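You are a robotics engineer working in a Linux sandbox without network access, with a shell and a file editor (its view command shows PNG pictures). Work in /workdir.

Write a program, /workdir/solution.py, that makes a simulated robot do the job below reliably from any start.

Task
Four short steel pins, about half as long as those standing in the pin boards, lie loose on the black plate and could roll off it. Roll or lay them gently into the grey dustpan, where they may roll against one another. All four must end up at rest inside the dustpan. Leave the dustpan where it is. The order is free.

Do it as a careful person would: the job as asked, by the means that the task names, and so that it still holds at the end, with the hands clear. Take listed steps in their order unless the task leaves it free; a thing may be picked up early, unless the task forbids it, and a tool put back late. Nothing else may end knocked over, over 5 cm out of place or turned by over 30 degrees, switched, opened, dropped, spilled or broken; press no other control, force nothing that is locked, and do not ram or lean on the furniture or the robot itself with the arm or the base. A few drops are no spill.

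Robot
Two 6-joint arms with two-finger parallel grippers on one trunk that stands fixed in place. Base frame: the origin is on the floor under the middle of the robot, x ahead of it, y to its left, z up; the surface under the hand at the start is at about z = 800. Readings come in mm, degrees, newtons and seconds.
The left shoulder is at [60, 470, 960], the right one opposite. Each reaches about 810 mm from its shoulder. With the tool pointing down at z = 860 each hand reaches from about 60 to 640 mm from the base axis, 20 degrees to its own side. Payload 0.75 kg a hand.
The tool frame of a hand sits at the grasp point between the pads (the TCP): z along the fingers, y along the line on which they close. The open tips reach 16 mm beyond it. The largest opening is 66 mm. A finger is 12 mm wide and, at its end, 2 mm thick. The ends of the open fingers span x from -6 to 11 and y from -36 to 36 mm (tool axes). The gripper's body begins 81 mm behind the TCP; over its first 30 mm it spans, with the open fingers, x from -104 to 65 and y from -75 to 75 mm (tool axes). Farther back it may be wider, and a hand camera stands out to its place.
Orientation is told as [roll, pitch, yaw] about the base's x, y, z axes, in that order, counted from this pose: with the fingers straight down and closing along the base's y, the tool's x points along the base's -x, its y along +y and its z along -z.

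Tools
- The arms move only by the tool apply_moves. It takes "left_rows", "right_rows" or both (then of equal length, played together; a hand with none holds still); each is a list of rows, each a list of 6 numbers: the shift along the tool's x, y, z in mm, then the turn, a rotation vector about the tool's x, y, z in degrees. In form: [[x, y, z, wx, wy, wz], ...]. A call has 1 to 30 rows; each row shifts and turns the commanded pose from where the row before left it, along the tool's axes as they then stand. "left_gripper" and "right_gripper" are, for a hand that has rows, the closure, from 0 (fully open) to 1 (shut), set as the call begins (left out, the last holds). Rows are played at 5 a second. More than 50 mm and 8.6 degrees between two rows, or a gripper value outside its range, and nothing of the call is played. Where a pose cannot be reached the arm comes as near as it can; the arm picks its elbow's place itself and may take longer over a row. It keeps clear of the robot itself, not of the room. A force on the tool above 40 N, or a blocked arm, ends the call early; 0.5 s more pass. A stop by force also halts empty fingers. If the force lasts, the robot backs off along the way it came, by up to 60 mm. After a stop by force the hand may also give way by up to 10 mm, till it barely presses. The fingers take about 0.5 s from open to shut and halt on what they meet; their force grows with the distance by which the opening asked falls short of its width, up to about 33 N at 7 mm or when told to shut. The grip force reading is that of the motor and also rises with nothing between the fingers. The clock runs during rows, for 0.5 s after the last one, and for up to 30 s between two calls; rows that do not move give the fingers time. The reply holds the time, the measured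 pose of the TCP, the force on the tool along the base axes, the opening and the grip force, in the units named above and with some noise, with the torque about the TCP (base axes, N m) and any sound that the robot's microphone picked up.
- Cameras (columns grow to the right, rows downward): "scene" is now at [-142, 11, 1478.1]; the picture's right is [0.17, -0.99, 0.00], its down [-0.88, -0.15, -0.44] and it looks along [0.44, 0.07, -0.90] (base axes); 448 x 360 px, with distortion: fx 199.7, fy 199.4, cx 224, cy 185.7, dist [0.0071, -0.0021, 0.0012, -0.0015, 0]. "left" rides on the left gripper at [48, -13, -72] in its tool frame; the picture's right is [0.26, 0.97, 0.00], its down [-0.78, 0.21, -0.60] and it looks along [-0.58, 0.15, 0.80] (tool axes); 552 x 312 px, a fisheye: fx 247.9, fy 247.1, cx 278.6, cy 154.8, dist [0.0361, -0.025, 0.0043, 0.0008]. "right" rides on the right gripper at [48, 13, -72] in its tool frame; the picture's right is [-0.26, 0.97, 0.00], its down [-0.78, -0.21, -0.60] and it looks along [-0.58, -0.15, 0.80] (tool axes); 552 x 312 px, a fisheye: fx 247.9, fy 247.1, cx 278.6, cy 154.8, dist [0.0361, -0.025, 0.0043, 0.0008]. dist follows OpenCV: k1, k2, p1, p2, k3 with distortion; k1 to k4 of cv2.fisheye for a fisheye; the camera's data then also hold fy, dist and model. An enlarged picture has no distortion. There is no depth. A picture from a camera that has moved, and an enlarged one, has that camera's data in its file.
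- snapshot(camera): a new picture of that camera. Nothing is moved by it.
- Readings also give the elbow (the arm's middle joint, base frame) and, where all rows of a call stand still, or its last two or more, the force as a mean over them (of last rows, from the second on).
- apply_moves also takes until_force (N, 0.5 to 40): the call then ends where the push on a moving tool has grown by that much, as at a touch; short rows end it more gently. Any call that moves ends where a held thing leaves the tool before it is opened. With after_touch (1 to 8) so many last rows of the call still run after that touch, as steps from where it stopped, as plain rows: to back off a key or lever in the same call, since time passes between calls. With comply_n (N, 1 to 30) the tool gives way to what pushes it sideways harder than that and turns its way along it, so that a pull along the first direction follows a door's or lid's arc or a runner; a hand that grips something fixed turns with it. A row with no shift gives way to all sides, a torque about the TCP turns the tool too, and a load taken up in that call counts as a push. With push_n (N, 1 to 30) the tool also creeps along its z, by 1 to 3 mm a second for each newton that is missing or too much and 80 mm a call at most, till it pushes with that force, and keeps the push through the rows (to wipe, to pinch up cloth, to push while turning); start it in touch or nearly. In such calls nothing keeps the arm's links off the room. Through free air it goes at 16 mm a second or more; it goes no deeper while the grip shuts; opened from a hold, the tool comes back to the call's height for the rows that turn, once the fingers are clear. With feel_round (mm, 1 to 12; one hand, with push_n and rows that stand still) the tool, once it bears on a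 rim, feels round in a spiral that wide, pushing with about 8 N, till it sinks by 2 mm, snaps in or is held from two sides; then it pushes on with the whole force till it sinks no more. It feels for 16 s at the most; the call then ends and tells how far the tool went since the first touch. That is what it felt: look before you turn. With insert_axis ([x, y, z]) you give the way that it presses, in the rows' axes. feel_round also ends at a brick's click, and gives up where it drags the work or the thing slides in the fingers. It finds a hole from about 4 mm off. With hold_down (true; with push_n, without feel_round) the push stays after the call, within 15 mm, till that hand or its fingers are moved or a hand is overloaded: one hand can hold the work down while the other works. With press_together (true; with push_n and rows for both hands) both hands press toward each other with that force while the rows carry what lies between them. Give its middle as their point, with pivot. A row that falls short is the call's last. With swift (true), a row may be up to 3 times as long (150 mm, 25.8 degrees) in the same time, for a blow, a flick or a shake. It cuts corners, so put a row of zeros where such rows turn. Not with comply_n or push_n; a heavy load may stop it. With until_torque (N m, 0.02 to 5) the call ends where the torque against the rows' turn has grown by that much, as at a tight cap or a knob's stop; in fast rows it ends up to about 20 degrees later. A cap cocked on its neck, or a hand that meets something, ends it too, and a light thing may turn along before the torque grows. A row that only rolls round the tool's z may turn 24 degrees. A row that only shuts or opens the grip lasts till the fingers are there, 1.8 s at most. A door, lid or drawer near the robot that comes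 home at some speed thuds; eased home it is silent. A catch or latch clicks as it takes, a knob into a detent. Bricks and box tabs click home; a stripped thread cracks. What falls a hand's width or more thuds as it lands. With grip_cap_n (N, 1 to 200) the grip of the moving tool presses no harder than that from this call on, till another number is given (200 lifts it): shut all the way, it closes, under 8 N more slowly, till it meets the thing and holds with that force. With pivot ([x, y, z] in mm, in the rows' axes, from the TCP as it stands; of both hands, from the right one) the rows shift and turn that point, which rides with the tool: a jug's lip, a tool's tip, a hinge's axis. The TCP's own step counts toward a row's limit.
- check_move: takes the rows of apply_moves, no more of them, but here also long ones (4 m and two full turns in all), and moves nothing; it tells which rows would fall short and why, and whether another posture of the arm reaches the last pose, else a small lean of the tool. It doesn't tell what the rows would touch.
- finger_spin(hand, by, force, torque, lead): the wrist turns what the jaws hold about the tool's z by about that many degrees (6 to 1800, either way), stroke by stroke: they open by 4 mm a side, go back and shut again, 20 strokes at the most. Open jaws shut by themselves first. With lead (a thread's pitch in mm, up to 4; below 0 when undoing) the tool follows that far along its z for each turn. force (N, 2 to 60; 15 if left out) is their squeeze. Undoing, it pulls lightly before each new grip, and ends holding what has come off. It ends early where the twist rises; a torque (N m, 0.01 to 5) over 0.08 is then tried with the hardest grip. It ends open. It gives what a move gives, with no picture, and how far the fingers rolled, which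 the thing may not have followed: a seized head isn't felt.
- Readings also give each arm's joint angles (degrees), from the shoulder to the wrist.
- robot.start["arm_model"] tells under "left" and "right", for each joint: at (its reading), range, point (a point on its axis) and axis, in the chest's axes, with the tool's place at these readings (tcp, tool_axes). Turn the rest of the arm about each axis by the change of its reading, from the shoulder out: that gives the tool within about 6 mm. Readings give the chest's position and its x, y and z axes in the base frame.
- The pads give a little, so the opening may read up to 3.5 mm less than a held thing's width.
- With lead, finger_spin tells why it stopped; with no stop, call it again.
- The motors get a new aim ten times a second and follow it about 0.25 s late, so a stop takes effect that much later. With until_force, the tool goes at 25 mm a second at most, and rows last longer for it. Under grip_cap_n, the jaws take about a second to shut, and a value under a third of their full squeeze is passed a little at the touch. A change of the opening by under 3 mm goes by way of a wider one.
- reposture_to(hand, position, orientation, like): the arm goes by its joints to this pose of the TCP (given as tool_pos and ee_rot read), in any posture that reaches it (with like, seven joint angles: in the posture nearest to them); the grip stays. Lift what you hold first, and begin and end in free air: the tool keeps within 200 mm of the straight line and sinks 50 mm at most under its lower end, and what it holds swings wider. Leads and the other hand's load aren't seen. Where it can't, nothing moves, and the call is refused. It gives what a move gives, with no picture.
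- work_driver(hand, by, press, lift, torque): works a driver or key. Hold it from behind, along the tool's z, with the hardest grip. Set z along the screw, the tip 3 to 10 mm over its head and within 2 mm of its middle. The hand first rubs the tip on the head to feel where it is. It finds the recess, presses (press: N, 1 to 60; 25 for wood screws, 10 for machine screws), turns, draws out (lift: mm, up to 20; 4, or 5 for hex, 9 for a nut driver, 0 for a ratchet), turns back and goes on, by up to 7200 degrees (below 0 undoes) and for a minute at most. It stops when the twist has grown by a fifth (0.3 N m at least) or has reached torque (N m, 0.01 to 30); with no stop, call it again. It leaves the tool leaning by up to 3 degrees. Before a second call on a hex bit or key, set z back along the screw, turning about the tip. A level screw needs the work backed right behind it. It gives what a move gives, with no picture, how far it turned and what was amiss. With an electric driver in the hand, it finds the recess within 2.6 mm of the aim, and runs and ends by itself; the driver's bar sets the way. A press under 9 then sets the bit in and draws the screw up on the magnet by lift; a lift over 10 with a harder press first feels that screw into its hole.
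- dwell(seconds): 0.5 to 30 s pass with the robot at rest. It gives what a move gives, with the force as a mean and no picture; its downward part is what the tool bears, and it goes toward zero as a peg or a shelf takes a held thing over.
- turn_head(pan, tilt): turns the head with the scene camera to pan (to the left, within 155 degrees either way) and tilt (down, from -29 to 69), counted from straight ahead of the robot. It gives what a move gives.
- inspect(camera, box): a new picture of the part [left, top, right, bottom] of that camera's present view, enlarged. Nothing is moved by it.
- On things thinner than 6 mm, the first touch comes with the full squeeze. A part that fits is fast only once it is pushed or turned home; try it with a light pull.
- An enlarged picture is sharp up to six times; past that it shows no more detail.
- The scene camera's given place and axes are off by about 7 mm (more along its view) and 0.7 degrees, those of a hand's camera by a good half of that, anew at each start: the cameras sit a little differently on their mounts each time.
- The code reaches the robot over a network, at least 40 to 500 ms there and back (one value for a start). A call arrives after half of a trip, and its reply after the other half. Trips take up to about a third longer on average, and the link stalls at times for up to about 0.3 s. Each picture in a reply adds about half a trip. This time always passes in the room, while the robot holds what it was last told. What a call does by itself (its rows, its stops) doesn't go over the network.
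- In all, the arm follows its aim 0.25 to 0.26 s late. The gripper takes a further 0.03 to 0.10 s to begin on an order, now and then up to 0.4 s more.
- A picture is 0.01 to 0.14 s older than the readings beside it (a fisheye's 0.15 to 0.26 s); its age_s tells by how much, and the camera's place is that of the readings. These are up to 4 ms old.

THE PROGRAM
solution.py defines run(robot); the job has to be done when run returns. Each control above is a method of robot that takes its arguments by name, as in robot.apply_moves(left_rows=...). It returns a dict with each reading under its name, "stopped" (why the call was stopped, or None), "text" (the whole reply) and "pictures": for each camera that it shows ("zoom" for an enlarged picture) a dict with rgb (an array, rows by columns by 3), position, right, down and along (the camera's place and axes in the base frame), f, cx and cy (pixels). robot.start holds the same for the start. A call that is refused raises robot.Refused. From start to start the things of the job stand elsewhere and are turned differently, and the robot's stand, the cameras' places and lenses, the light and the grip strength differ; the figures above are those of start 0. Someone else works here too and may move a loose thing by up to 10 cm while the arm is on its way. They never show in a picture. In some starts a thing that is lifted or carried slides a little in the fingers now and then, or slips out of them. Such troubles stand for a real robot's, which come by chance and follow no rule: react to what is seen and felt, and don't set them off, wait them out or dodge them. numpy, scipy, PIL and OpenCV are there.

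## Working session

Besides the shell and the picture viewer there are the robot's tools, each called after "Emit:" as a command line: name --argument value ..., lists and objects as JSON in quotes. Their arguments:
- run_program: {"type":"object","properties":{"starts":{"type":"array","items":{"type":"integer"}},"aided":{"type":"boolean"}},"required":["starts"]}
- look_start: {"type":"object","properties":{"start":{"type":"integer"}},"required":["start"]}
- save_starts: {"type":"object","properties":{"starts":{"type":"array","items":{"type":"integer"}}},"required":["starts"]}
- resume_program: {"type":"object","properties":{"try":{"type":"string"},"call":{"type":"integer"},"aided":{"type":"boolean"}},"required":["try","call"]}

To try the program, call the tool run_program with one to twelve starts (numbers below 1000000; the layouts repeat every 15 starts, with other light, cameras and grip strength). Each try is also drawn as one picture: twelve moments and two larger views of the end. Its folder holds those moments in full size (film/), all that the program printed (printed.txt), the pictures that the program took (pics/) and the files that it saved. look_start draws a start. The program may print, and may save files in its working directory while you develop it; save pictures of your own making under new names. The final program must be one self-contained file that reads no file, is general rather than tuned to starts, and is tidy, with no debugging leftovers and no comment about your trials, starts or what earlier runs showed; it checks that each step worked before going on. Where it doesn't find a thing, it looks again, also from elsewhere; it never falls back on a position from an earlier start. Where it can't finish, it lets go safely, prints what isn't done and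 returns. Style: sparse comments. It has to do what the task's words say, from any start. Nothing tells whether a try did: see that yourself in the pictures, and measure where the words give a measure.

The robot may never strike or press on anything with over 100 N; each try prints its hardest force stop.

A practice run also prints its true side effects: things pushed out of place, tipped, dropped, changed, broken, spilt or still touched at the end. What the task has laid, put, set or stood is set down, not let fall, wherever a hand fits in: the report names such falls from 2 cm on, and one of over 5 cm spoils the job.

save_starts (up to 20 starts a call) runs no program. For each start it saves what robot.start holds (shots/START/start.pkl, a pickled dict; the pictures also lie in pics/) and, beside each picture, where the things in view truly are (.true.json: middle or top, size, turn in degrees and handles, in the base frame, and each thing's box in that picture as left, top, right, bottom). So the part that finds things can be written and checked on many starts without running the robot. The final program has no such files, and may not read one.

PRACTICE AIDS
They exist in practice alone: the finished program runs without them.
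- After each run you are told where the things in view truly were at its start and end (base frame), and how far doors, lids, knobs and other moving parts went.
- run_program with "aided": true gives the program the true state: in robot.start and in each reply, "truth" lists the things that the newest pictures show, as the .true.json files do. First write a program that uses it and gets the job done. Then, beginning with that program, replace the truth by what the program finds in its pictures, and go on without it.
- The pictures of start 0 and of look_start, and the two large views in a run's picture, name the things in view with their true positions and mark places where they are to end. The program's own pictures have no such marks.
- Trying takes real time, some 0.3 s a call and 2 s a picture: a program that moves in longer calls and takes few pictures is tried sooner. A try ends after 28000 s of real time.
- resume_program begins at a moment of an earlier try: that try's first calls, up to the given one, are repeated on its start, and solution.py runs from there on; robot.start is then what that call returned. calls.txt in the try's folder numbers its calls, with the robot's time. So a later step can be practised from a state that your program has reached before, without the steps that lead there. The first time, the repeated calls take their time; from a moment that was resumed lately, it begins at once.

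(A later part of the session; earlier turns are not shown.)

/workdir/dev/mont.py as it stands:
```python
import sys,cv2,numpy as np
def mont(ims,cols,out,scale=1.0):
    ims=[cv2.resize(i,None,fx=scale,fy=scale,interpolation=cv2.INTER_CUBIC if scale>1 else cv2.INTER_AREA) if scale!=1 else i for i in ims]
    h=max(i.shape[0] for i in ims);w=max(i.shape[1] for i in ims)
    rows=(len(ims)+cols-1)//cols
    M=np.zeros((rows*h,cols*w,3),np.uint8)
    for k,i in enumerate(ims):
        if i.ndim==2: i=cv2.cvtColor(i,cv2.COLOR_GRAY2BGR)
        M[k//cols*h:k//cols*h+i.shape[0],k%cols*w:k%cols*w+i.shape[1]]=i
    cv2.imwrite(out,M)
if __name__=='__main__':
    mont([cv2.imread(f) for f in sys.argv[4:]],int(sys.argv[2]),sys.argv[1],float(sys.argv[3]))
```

View /workdir/dev/m1.png

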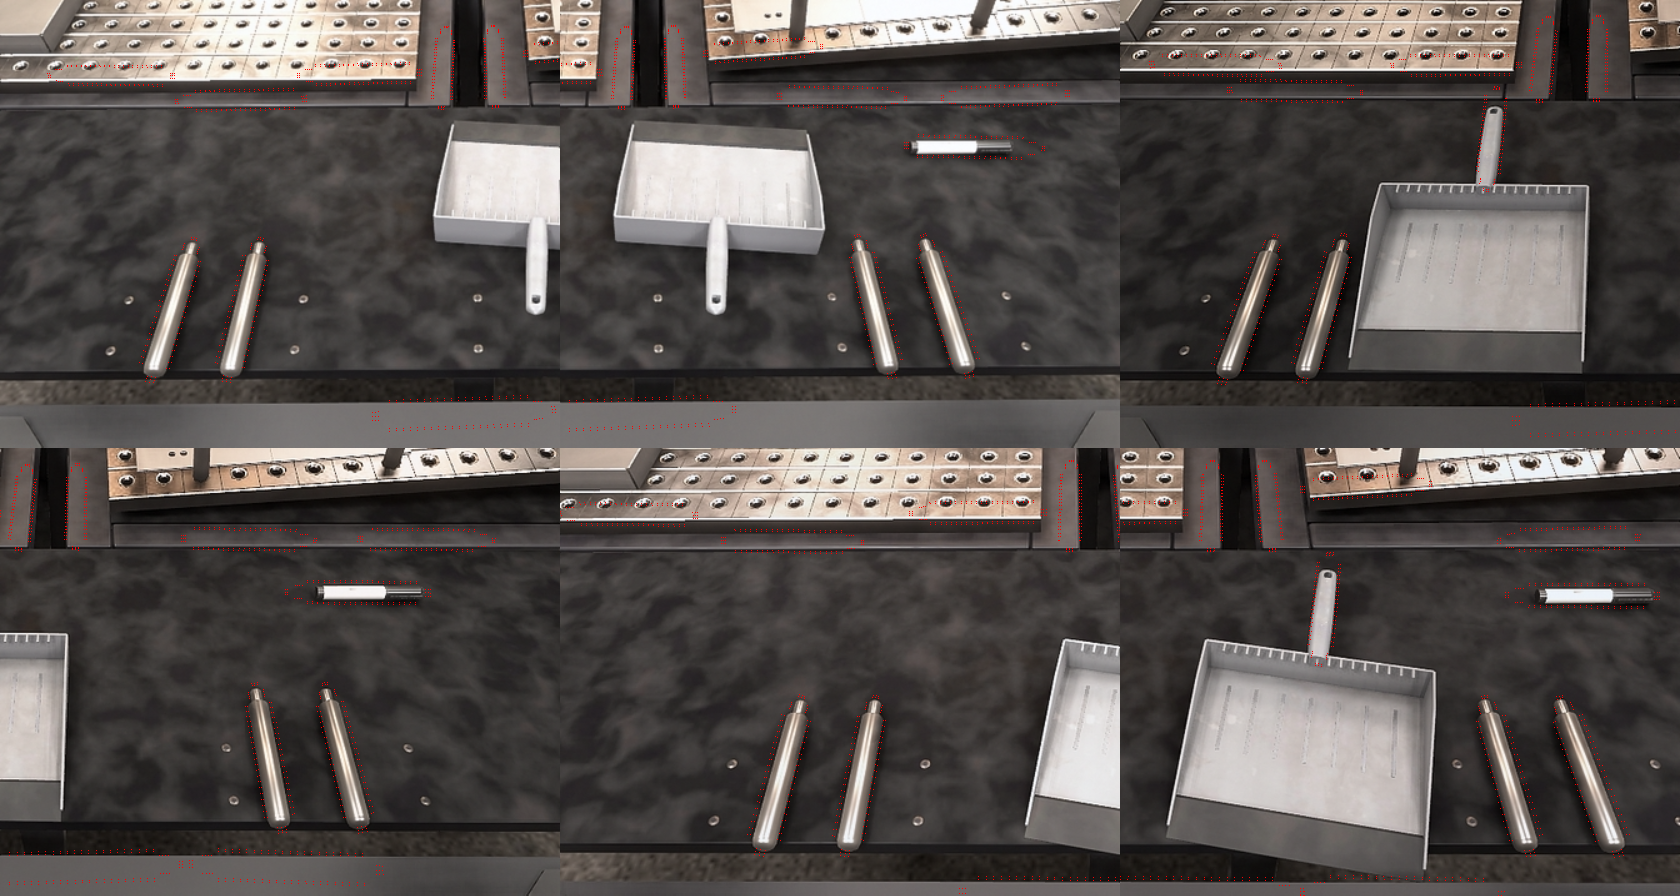

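```bash
cd /workdir && ls -la . src dev && cat src/10_head.py src/20_view.py src/30_pan.py
```

```text
.:
total 36
drwxr-xr-x  8 agent agent 4096 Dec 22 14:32 .
drwxr-xr-x 22 root  root  4096 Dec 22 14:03 ..
drwxr-xr-x  2 agent agent 4096 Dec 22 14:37 dev
drwxr-xr-x  2 agent agent 4096 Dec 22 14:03 pics
drwxr-xr-x 22 agent agent 4096 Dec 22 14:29 runs
drwxr-xr-x 17 agent agent 4096 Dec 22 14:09 shots
-rw-r--r--  1 agent agent 3642 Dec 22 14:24 solution.py
drwxr-xr-x  2 agent agent 4096 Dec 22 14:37 src
drwxr-xr-x  3 agent agent 4096 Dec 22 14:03 start0

dev:
total 8644
drwxr-xr-x 2 agent agent    4096 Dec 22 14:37 .
drwxr-xr-x 8 agent agent    4096 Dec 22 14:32 ..
-rw-r--r-- 1 agent agent     535 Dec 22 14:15 a1.py
-rw-r--r-- 1 agent agent    1109 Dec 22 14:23 a2.py
-rw-r--r-- 1 agent agent     575 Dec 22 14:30 a3.py
-rw-r--r-- 1 agent agent    2149 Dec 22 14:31 a4.py
-rw-r--r-- 1 agent agent     230 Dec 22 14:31 a5.py
-rw-r--r-- 1 agent agent    1033 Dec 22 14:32 a6.py
-rw-r--r-- 1 agent agent    1684 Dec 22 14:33 a7.py
-rw-r--r-- 1 agent agent    1256 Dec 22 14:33 a8.py
-rw-r--r-- 1 agent agent    1123 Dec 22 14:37 a9.py
-rw-r--r-- 1 agent agent    1724 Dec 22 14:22 base.py
-rw-r--r-- 1 agent agent     329 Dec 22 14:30 data.py
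-rw-r--r-- 1 agent agent    1244 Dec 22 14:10 e1.py
-rw-r--r-- 1 agent agent    2239 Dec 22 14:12 e2.py
-rw-r--r-- 1 agent agent    2984 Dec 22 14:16 e3.py
-rw-r--r-- 1 agent agent     966 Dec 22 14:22 e4.py
-rw-r--r-- 1 agent agent    1918 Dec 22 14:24 e5.py
-rw-r--r-- 1 agent agent 2957361 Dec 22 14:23 grip.png
-rw-r--r-- 1 agent agent    1260 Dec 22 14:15 kin.py
-rw-r--r-- 1 agent agent     750 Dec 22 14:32 lib.py
-rw-r--r-- 1 agent agent 1856914 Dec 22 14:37 m1.png
-rw-r--r-- 1 agent agent 3933836 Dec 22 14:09 m2.png
-rw-r--r-- 1 agent agent     650 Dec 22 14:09 mont.py
-rw-r--r-- 1 agent agent    1933 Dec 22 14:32 off.pkl
-rw-r--r-- 1 agent agent    1933 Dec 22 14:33 off2.pkl

src:
total 40
drwxr-xr-x 2 agent agent 4096 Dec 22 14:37 .
drwxr-xr-x 8 agent agent 4096 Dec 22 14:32 ..
-rw-r--r-- 1 agent agent 2011 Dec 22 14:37 10_head.py
-rw-r--r-- 1 agent agent 4996 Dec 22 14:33 20_view.py
-rw-r--r-- 1 agent agent 4182 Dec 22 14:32 30_pan.py
-rw-r--r-- 1 agent agent 6535 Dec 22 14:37 35_find.py
-rw-r--r-- 1 agent agent 1347 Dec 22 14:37 40_hand.py
"""Lay the four loose steel pins crosswise into the dustpan.

Lengths are in mm, angles in degrees. A thing on the plate has the pose (x, y, yaw). The
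dustpan's frame has its origin in the middle of its floor, u toward the lip and v across.
"""
import itertools
from collections import namedtuple

import cv2
import numpy as np
from scipy.optimize import least_squares
from scipy.spatial.transform import Rotation

PLATE_Z = 800.0
WORK_AREA = ((130, 760), (-620, 620))
PIN_COUNT = 4
PIN_R = 11.0
PIN_BUTT, PIN_SHOULDER, PIN_TIP = -78.0, 73.0, 91.0  # along the pin from its centre of mass
PAN_BACK, PAN_KNEE, PAN_RIDGE, PAN_NOSE, PAN_LIP = -82.0, -30.0, 88.0, 122.0, 133.5
PAN_HALF, PAN_WALL, PAN_FLOOR = 122.5, 46.0, 3.5
HANDLE = np.array([[-76.0, 0, 42], [-200, 0, 52]])
HANDLE_R = 12.0
FULL_OPENING = 66.0
TIP_Z = 16.0
SIDE = {"left": 1, "right": -1}
UP = np.array([0.0, 0, 1])
DOWN_POSE = np.diag([-1.0, 1, -1])


def turn(vector):
    return cv2.Rodrigues(np.radians(np.asarray(vector, float)))[0]


def turn_vector(matrix):
    return Rotation.from_matrix(matrix).as_rotvec(degrees=True)


def unit(v):
    return v / np.linalg.norm(v, axis=-1, keepdims=True)


def heading(yaw):
    return np.array([np.cos(np.radians(yaw)), np.sin(np.radians(yaw)), 0])


def wrap(angle, period=360):
    return (angle + period / 2) % period - period / 2


def to_base(pose, points):
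    return np.asarray(points, float) @ turn([0, 0, pose[2]]).T + [pose[0], pose[1], PLATE_Z]


def to_local(pose, points):
    return (np.asarray(points, float) - [pose[0], pose[1], PLATE_Z]) @ turn([0, 0, pose[2]])


def line(a, b, step):
    """Points about a step apart between a and b."""
    a, b = np.asarray(a, float), np.asarray(b, float)
    n = max(1, round(np.linalg.norm(b - a) / step))
    return a + np.outer((np.arange(n) + 0.5) / n, b - a)


def segment_distance(points, a, b):
    t = np.clip((points - a) @ (b - a) / ((b - a) @ (b - a)), 0, 1)
    return np.linalg.norm(points - a - t[..., None] * (b - a), axis=-1)


class View:
    """A picture with its camera; `free` marks the pixels that show the room."""

    def __init__(self, picture):
        self.position = np.array(picture["position"], float)
        self.axes = np.array([picture[k] for k in ("right", "down", "along")], float).T
        self.focal = np.array([picture["f"], picture.get("fy", picture["f"])])
        self.centre = np.array([picture["cx"], picture["cy"]])
        self.fisheye = picture["dist"][:4] if picture.get("model") == "fisheye" else None
        grey = cv2.GaussianBlur(np.asarray(picture["rgb"], np.float32).mean(axis=2), (0, 0), 0.8)
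        self.level = np.log(grey + 12)
        self.free = np.ones(grey.shape, np.uint8)
        if self.fisheye is not None:
            rim = cv2.morphologyEx((grey < 3).astype(np.uint8), cv2.MORPH_OPEN, np.ones((5, 5)))
            self.free = 1 - cv2.dilate(rim, np.ones((9, 9)))

    def pixels(self, local):
        """Where points given in the camera's axes show."""
        if self.fisheye is None:
            return local[..., :2] / np.maximum(local[..., 2:], 1e-3) * self.focal + self.centre
        radius = np.maximum(np.hypot(local[..., 0], local[..., 1]), 1e-6)
        angle = np.minimum(np.arctan2(radius, local[..., 2]), 1.6)
        bent = angle * np.polyval([*self.fisheye[::-1], 1], angle ** 2)
        return local[..., :2] * (bent / radius)[..., None] * self.focal + self.centre

    def project(self, points):
        return self.pixels((points - self.position) @ self.axes)

    def sample(self, pixels):
        """Log brightness at these pixels, NaN where the room is not seen."""
        flat = np.clip(pixels, -1e4, 1e4).reshape(-1, 2).astype(np.float32)
        n = len(flat)
        grid = np.resize(flat, (n // 1000 + 1, 1000, 2))
        level = cv2.remap(self.level, grid, None, cv2.INTER_LINEAR, borderMode=cv2.BORDER_REPLICATE)
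        level[cv2.remap(self.free, grid, None, cv2.INTER_NEAREST) == 0] = np.nan
        return level.ravel()[:n].reshape(pixels.shape[:-1])

    def at(self, points):
        return self.sample(self.project(points))

    def hide(self, points, margin):
        """Mask the outline of a convex body."""
        hull = cv2.convexHull(np.clip(self.project(points), -2e3, 2e3).astype(np.int32))
        cv2.fillConvexPoly(self.free, hull, 0)
        cv2.polylines(self.free, [hull], True, 0, 2 * margin)


def mean_seen(values, axis=-1, least=1):
    seen = np.isfinite(values)
    count = seen.sum(axis=axis)
    return np.where(count >= least, np.where(seen, values, 0).sum(axis=axis) / np.maximum(count, 1), np.nan)


def find_steps(view, pixels, normals, reach):
    """How far along its normal each pixel's bright-to-dark step lies, and how strong it is."""
    shifts = np.arange(-reach - 1.5, reach + 2, 0.5)
    profile = view.sample(pixels[:, None] + shifts[:, None] * normals[:, None])
    ratio = np.nan_to_num(profile[:, :-4] - profile[:, 4:], nan=0)
    step = np.nan_to_num(np.exp(profile[:, :-4]) - np.exp(profile[:, 4:]), nan=0)
    shifts, rows = shifts[2:-2], np.arange(len(step))
    best = 1 + np.argmax((np.minimum(step, 200 * ratio) * np.exp(-0.5 * (shifts / reach) ** 2))[:, 1:-1], axis=1)
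    before, peak, after = (step[rows, best + k] for k in (-1, 0, 1))
    fine = np.clip((before - after) / np.minimum(2 * (before - 2 * peak + after), -1e-6), -1, 1)
    seen = np.isfinite(profile[:, profile.shape[1] // 2])
    return shifts[best] + 0.5 * fine, np.where(seen, ratio[rows, best], np.nan)


def fit_outline(view, outline, place, guess, spread, reaches, start=None, least_step=0.12):
    """Fit parameters so that a model's outline lies on the picture's edges.

    outline(x) gives model points and their dark-side neighbours, place(x, points) their pixels.
    Returns the parameters, the share of visible points that found an edge, and their count.
    """
    x = np.array(guess if start is None else start, float)
    share, count = 0.0, 0
    for reach in reaches:
        points, beside = outline(x)
        pixels = place(x, points)
        normals = unit(place(x, beside) - pixels + 1e-9)
        shift, strength = find_steps(view, pixels, normals, reach)
        good = np.nan_to_num(strength) > least_step
        if good.sum() < 8:
            return x, 0.0, 0
        target = (pixels + shift[:, None] * normals)[good]
        weight = np.minimum(strength[good] / 0.3, 1)

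        def misses(p):
            return ((place(p, points[good]) - target) * normals[good]).sum(axis=1)

        for _ in range(3):
            miss = misses(x)
            slope = np.stack([(misses(x + 0.01 * d) - miss) / 0.01 for d in np.eye(len(x))], axis=1)
            w = weight / (1 + (miss / (0.3 * reach)) ** 2) / 3
            prior = 1 / np.square(spread)
            x -= np.linalg.solve(slope.T * w @ slope + np.diag(prior), slope.T * w @ miss + prior * (x - guess))
        count = int((np.abs(misses(x)) < 1.5).sum())
        share = count / np.isfinite(strength).sum()
    return x, share, count


def side_wall(v):
    return [(PAN_BACK, v, 0), (PAN_BACK, v, PAN_WALL), (PAN_KNEE, v, PAN_WALL), (PAN_NOSE, v, 3), (PAN_NOSE, v, 0)]


def across_pan(u0, z0, u1, z1):
    return [(u0, -PAN_HALF, z0), (u0, PAN_HALF, z0), (u1, PAN_HALF, z1), (u1, -PAN_HALF, z1)]


# Faces with their shade: 2 is the bright plastic, 1 the rubber lip, 0 the plate around them.
PAN_FACES = [(np.array(face, float), shade) for face, shade in [
    (side_wall(PAN_HALF), 2), (side_wall(-PAN_HALF), 2), (across_pan(PAN_BACK, 0, PAN_BACK, PAN_WALL), 2),
    (across_pan(PAN_BACK, PAN_FLOOR, PAN_RIDGE, 5), 2), (across_pan(PAN_RIDGE, 5, PAN_LIP, 0.5), 1)]]


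def pan_shade(eye, points):
    """The shade seen along the rays from eye through points (dustpan frame); -1 on the handle."""
    rays = unit(points - eye)
    depth = np.full(rays.shape[:-1], np.inf)
    shades = np.zeros(rays.shape[:-1], int)
    for face, shade in PAN_FACES:
        sides = np.roll(face, -1, axis=0) - face
        normal = np.cross(sides[0], sides[1])
        distance = (face[0] - eye) @ normal / (rays @ normal + 1e-9)
        inward = np.cross(normal, sides)
        hits = eye + distance[..., None] * rays
        inside = (hits @ inward.T >= (face * inward).sum(axis=1)).all(axis=-1) & (distance > 0) & (distance < depth)
        depth[inside], shades[inside] = distance[inside], shade
    spine = line(*HANDLE, 8) - eye
    shades[((spine ** 2).sum(axis=1) - (rays @ spine.T) ** 2).min(axis=-1) < (HANDLE_R + 3) ** 2] = -1
    return shades


def pan_outline(eye):
    """Points on the dustpan's bright-to-dark edges as seen from eye, and their dark neighbours."""
    edges = [(face[i - 1], face[i]) for face, _ in PAN_FACES[:2] for i in (1, 2, 3, 0)]
    edges += [PAN_FACES[2][0][:2], PAN_FACES[2][0][2:], PAN_FACES[4][0][:2], PAN_FACES[4][0][2:]]
    runs = [line(a, b, 5) for a, b in edges]
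    points = np.vstack(runs)
    aside = np.vstack([unit(np.cross(run - eye, b - a)) for run, (a, b) in zip(runs, edges)])
    one, other = pan_shade(eye, points + 1.5 * aside), pan_shade(eye, points - 1.5 * aside)
    keep = (one != other) & (one >= 0) & (other >= 0)
    return points[keep], (points + np.sign(other - one)[:, None] * aside)[keep]


def slide_outline(view, pixels, normals, reach, twists):
    """The picture shift and twist (about the outline's middle) that best lays it on edges."""
    step = max(2, reach / 14)
    grid = np.arange(-reach, reach + 0.1, step)
    shifts = np.stack(np.meshgrid(grid, grid), axis=-1).reshape(-1, 1, 2)
    middle = pixels.mean(axis=0)
    best = (-np.inf, pixels)
    for twist in twists:
        spin = turn([0, 0, twist])[:2, :2].T
        moved, out = (pixels - middle) @ spin + middle + shifts, 1.3 * step * normals @ spin
        score = np.nansum(np.tanh(2 * (view.sample(moved - out) - view.sample(moved + out))), axis=1)
        if score.max() > best[0]:
            best = (score.max(), moved[score.argmax()])
    return best[1]


def fit_pan(view, pose, spread, reach, twists, pivot=None):
    """Fit the dustpan's pose and, about pivot, a rise and tilt of the camera.

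    Returns [x, y, yaw, rise, tilt x, tilt y], the share of matched edge points and their count.
    """
    pivot = view.position if pivot is None else pivot

    def local_eye(x):
        return to_local(x, turn([x[4], x[5], 0]) @ (view.position - pivot) + pivot + x[3] * UP)

    def place(x, points):
        return view.project((to_base(x, points) - pivot - x[3] * UP) @ turn([x[4], x[5], 0]) + pivot)

    guess = np.array([*pose, 0, 0, 0], float)
    points, beside = (p[::2] for p in pan_outline(local_eye(guess)))
    pixels = place(guess, points)
    near = (np.abs(pixels - view.centre) < view.centre + reach).all(axis=1)
    if near.sum() < 10:
        return guess, 0.0, 0
    points, pixels, normals = points[near], pixels[near], unit(place(guess, beside[near]) - pixels[near])
    slid = slide_outline(view, pixels, normals, reach, twists)
    start = least_squares(lambda x: np.r_[(place(x, points) - slid).ravel() / 15, (x - guess) / spread], guess).x
    return fit_outline(view, lambda x: pan_outline(local_eye(x)), place, guess, spread, (10, 7, 5, 3, 2), start=start)
```

```bash
cd /workdir && cat src/35_find.py src/40_hand.py dev/lib.py dev/data.py dev/kin.py
```

```text
def top_view(views, z, step):
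    """The work area as seen straight from above at height z: its grid and its log brightness."""
    xs, ys = (np.arange(*limits, step) for limits in WORK_AREA)
    grid = np.stack([*np.meshgrid(xs, ys, indexing="ij"), np.full((len(xs), len(ys)), z)], axis=-1)
    return grid, mean_seen(np.array([view.at(grid) for view in views]), axis=0)


def match_turned(image, step, radius, weights, yaws):
    """Correlate an image with the template weights(u, v) at each yaw; the best score and its yaw."""
    span = np.arange(-(radius // step), radius // step + 1) * step
    x, y = np.meshgrid(span, span, indexing="ij")
    image = np.nan_to_num(image).astype(np.float32)
    best, best_yaw = np.full(image.shape, -np.inf, np.float32), np.zeros(image.shape)
    for yaw in yaws:
        c, s, _ = heading(yaw)
        kernel = weights(c * x + s * y, c * y - s * x).astype(np.float32)
        score = cv2.filter2D(image, -1, kernel / np.abs(kernel).sum(), borderType=cv2.BORDER_CONSTANT)
        best_yaw[score > best] = yaw
        best = np.maximum(best, score)
    return best, best_yaw


def pan_template(u, v):
    body = (u > PAN_BACK) & (u < PAN_RIDGE) & (np.abs(v) < PAN_HALF)
    handle = (u > HANDLE[1, 0]) & (u <= PAN_BACK) & (np.abs(v) < 20)
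    around = (u > PAN_BACK - 60) & (u < PAN_LIP + 10) & (np.abs(v) < PAN_HALF + 50)
    return np.select([body, handle, around], [1.0, 3.0, -1.2], 0)


def pan_guesses(views):
    """The likeliest rough poses of the dustpan."""
    grid, level = top_view(views, PLATE_Z + 25, 6)
    bright = np.clip((level - np.nanpercentile(level, 35)) / 0.7, 0, 1) - 0.5
    score, yaws = match_turned(bright, 6, 215, pan_template, range(0, 360, 8))
    for _ in range(3):
        at = np.unravel_index(score.argmax(), score.shape)
        score[np.linalg.norm(grid - grid[at], axis=-1) < 120] = -np.inf
        yield np.array([*grid[at][:2], wrap(yaws[at])])


def pin_template(u, v):
    body = (np.abs(u) < 74) & (np.abs(v) < 8)
    flanks = (np.abs(u) < 74) & (np.abs(v) > 11) & (np.abs(v) < 17)
    ends = (np.abs(u) > 84) & (np.abs(u) < 100) & (np.abs(v) < 11)
    return 1.0 * body - 1.0 * flanks - 0.7 * ends


def pin_probes():
    """Rows of place along a pin, offset across it, reach of the end's rim, and weight (+ on the pin)."""
    rows = [(s, t, 0, w) for s in np.linspace(PIN_BUTT + 8, PIN_SHOULDER - 3, 21)
            for t, w in ((0, 1), (5, 1), (8.5, 1), (12.5, -1.5), (15, -1))]
    rows += [(PIN_BUTT + d, t, 4, np.sign(d) * 2) for d in (-9, -6, -3, 3, 6) for t in (0, 4)]
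    rows += [(PIN_SHOULDER + d, 8.5, 7, -np.sign(d) * 2) for d in (-5, -2, 2, 5, 8, 11)]
    rows += [(PIN_TIP + d, t, 5, -np.sign(d) * 2) for d in (-10, -6, -3, 3, 6) for t in (0, 3)]
    return np.array(sorted({(s, sign * t, rim, w) for s, t, rim, w in rows for sign in (1, -1)}))


PIN_PROBES = pin_probes()


def pin_points(eye, centres, axes):
    """The probes of pins with these centres and axes, laid out square to the view from eye."""
    s, t, rim, _ = PIN_PROBES.T
    along = ((centres - eye) * axes).sum(axis=1, keepdims=True)
    normal = np.cross(axes, centres - eye)
    distance = np.linalg.norm(normal, axis=1, keepdims=True)
    s = s + np.sign(s) * rim * np.abs(along + s) / distance
    return centres[:, None] + s[..., None] * axes[:, None] + t[:, None] * (normal / distance)[:, None]


def pin_match(view, metal, centres, axes):
    """Probe by probe, how well pins at these places agree with the picture (-1 to 1, NaN if hidden)."""
    return (2 * metal(view.at(pin_points(view.position, centres, axes))) - 1) * np.sign(PIN_PROBES[:, 3])


def lying(poses, height=PIN_R):
    poses = np.atleast_2d(poses)
    return np.c_[poses[:, :2], np.full(len(poses), PLATE_Z + height)], np.array([heading(a) for a in poses[:, 2]])


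def climb(score, start, steps, first):
    """Maximise score (of many rows at once) on ever finer grids; the first has these counts a side."""
    best, steps = np.array(start, float), np.array(steps, float)
    for counts in (first, *[[2] * len(first)] * 3):
        rows = best + steps * np.array(list(itertools.product(*(range(-n, n + 1) for n in counts))))
        best = rows[np.argmax(score(rows) - 1e-3 * np.abs((rows - start) / steps).sum(axis=1))]
        steps = steps / 2
    return best


def fit_pin(view, metal, pose, counts, height=PIN_R):
    """Fit a lying pin near pose. Returns its pose, the agreement, and the share of it in sight."""
    frame = turn([0, 0, pose[2]]).T
    weights = np.abs(PIN_PROBES[:, 3])

    def match(moves):
        return pin_match(view, metal, *lying(pose + moves @ frame, height))

    move = climb(lambda moves: np.nan_to_num(match(moves)) @ weights, np.zeros(3), (4, 3, 2), counts)
    agree = match(move[None])[0]
    seen = np.isfinite(agree)
    quality = agree[seen] @ weights[seen] / max(weights[seen].sum(), 1)
    return pose + move @ frame, quality, seen.mean()


def brighter_than(plate):
    return lambda level: np.clip((level - plate - 0.15) / 0.35, 0, 1)


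def pin_ends(pose, height=PIN_R):
    return to_base(pose, [[PIN_BUTT + 5, 0, height], [PIN_TIP - 5, 0, height]])


def hide_pan(view, pan):
    view.hide(to_base(pan, np.vstack([face for face, _ in PAN_FACES])), 1)
    box = np.array(list(itertools.product((-1, 1), repeat=3))) * HANDLE_R
    view.hide(to_base(pan, np.vstack([HANDLE[0] + box, HANDLE[1] + box])), 1)


def find_loose_pins(views):
    """The poses of the pins that lie on the plate; the dustpan must be masked in the views."""
    found = []
    for view in views:
        grid, level = top_view([view], PLATE_Z + PIN_R, 2.5)
        metal = brighter_than(np.nanmedian(level))
        score, yaws = match_turned(metal(level) - 0.5, 2.5, 102, pin_template, range(0, 180, 4))
        for _ in range(10):
            at = np.unravel_index(score.argmax(), score.shape)
            if score[at] < 0.2:
                break
            fits = [fit_pin(view, metal, np.array([*grid[at][:2], yaws[at] + flip]), (4, 1, 1)) for flip in (0, 180)]
            pose, quality, seen = max(fits, key=lambda fit: fit[1] * fit[2])
            score[segment_distance(grid, *pin_ends(pose)) < 16] = -np.inf
            found.append((quality * seen, quality, seen, pose))
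    pins = []
    for _, quality, seen, pose in sorted(found, key=lambda fit: -fit[0]):
        spine = line(*pin_ends(pose), 10)
        if all(segment_distance(spine, *pin_ends(other[0])).min() > 14 for other in pins):
            pins.append((pose, quality, seen))
    return pins


# Cross sections of a finger: z, its x range, and its inner and outer face beyond the opening.
FINGER = np.array([[16, -2.3, 7.7, 0, 1.6], [-37, -23, 18, 6, 25.6], [-51, -28, 28, 6, 26], [-76, -21, 21, 6, 26]])


def finger_corners(opening, side, sections=FINGER):
    return np.array([(x, side * (opening / 2 + y), s[0]) for s in sections for x in s[1:3] for y in s[3:5]])


def finger_sections(zs):
    return np.array([[np.interp(-z, -FINGER[:, 0], column) for column in FINGER.T] for z in zs])


def finger_outline(eye, opening):
    """Points on the silhouette of both fingertips as seen from eye, and their inner neighbours."""
    points, beside = [], []
    for side in (1, -1):
        corners = finger_corners(opening, side, finger_sections([TIP_Z, -20]))
        ahead = unit(corners.mean(axis=0) - eye)
        flat = ((corners - eye) / ((corners - eye) @ ahead)[:, None])[:, :2]
        ring = cv2.convexHull(flat.astype(np.float32), returnPoints=False).ravel()
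        for a, b in zip(corners[ring], corners[np.roll(ring, 1)]):
            if max(a[2], b[2]) > 0:
                run = line(a, b, 1.0)
                aside = unit(np.cross(a - eye, b - eye))
                points.append(run)
                beside.append(run + aside * np.sign((corners.mean(axis=0) - a) @ aside))
    return np.vstack(points), np.vstack(beside)


import glob,sys
sys.path.insert(0,'/workdir/dev')
exec(''.join(open(f).read() for f in sorted(glob.glob('/workdir/src/*.py'))))
from mont import mont
from data import *
import time
np.set_printoptions(suppress=True,linewidth=200,precision=1)
def rot_of(rpy): return Rotation.from_euler('xyz',rpy,degrees=True).as_matrix()@DOWN_POSE
def bgr(p): return np.ascontiguousarray(p['rgb'][:,:,::-1])
def dots(im,px,col,S=1):
    for u in px:
        if np.abs(u).max()<3000: cv2.circle(im,tuple(int(round((a+.5)*S-.5)) for a in u),1 if S>1 else 0,col,-1)
def mount_of(start,h):
    m=start['arm_model'][h];R=Rotation.from_matrix(np.array(m['tool_axes']).T).as_matrix();v=View(start['pictures'][h])
    return R.T@(v.position-start[h+'_tool_pos']),R.T@v.axes
import pickle,glob,numpy as np
def load(s,pat=None):
    f=sorted(glob.glob(pat or f'/workdir/runs/*_start{s}/log.pkl'))[0]
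    L=pickle.load(open(f,'rb'));out=[];st={}
    for n,c,r in L:
        st={**st,**r}
        if n in('snapshot','inspect'):
            (k,p),=r['pictures'].items();out.append((k,p,st))
    return L,out
class Kin:
    def __init__(s,start,hand):
        m=start['arm_model'][hand]
        s.idx=[i for i,a in enumerate(m['axis']) if np.linalg.norm(a)>0.5]
        s.o=np.array(start['chest position'],float)
        s.at=np.array(m['at'])[s.idx]; s.rng=np.array(m['range'])[s.idx]
        s.pt=np.array(m['point'])[s.idx]+s.o; s.ax=np.array(m['axis'])[s.idx]; s.ax/=np.linalg.norm(s.ax,axis=1)[:,None]
        s.tcp=np.array(m['tcp'])+s.o; s.R=Rot.from_matrix(np.array(m['tool_axes']).T).as_matrix()
    def fk(s,q,jac=False):
        R=np.eye(3);t=np.zeros(3);A=[];P=[]
        for a,p,d in zip(s.ax,s.pt,np.radians(q-s.at)):
            A.append(R@a);P.append(R@p+t)
            Rj=cv2.Rodrigues(a*d)[0]
            t=R@(p-Rj@p)+t;R=R@Rj
        x=R@s.tcp+t
        if jac:
            A=np.array(A);return x,R@s.R,np.vstack([np.cross(A,x-np.array(P)).T,A.T])
        return x,R@s.R
    def ik(s,p,R,q):
        q=np.array(q,float)
        for i in range(40):
            x,Rc,J=s.fk(q,True)
            e=np.r_[p-x,200*cv2.Rodrigues(R@Rc.T)[0].ravel()];J[3:]*=200
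            if np.linalg.norm(e)<0.02: break
            d=np.linalg.solve(J.T@J+20*np.eye(6),J.T@e); d*=min(1,0.4/np.abs(d).max())
            q+=np.degrees(d)
        return q,np.linalg.norm(e)
```

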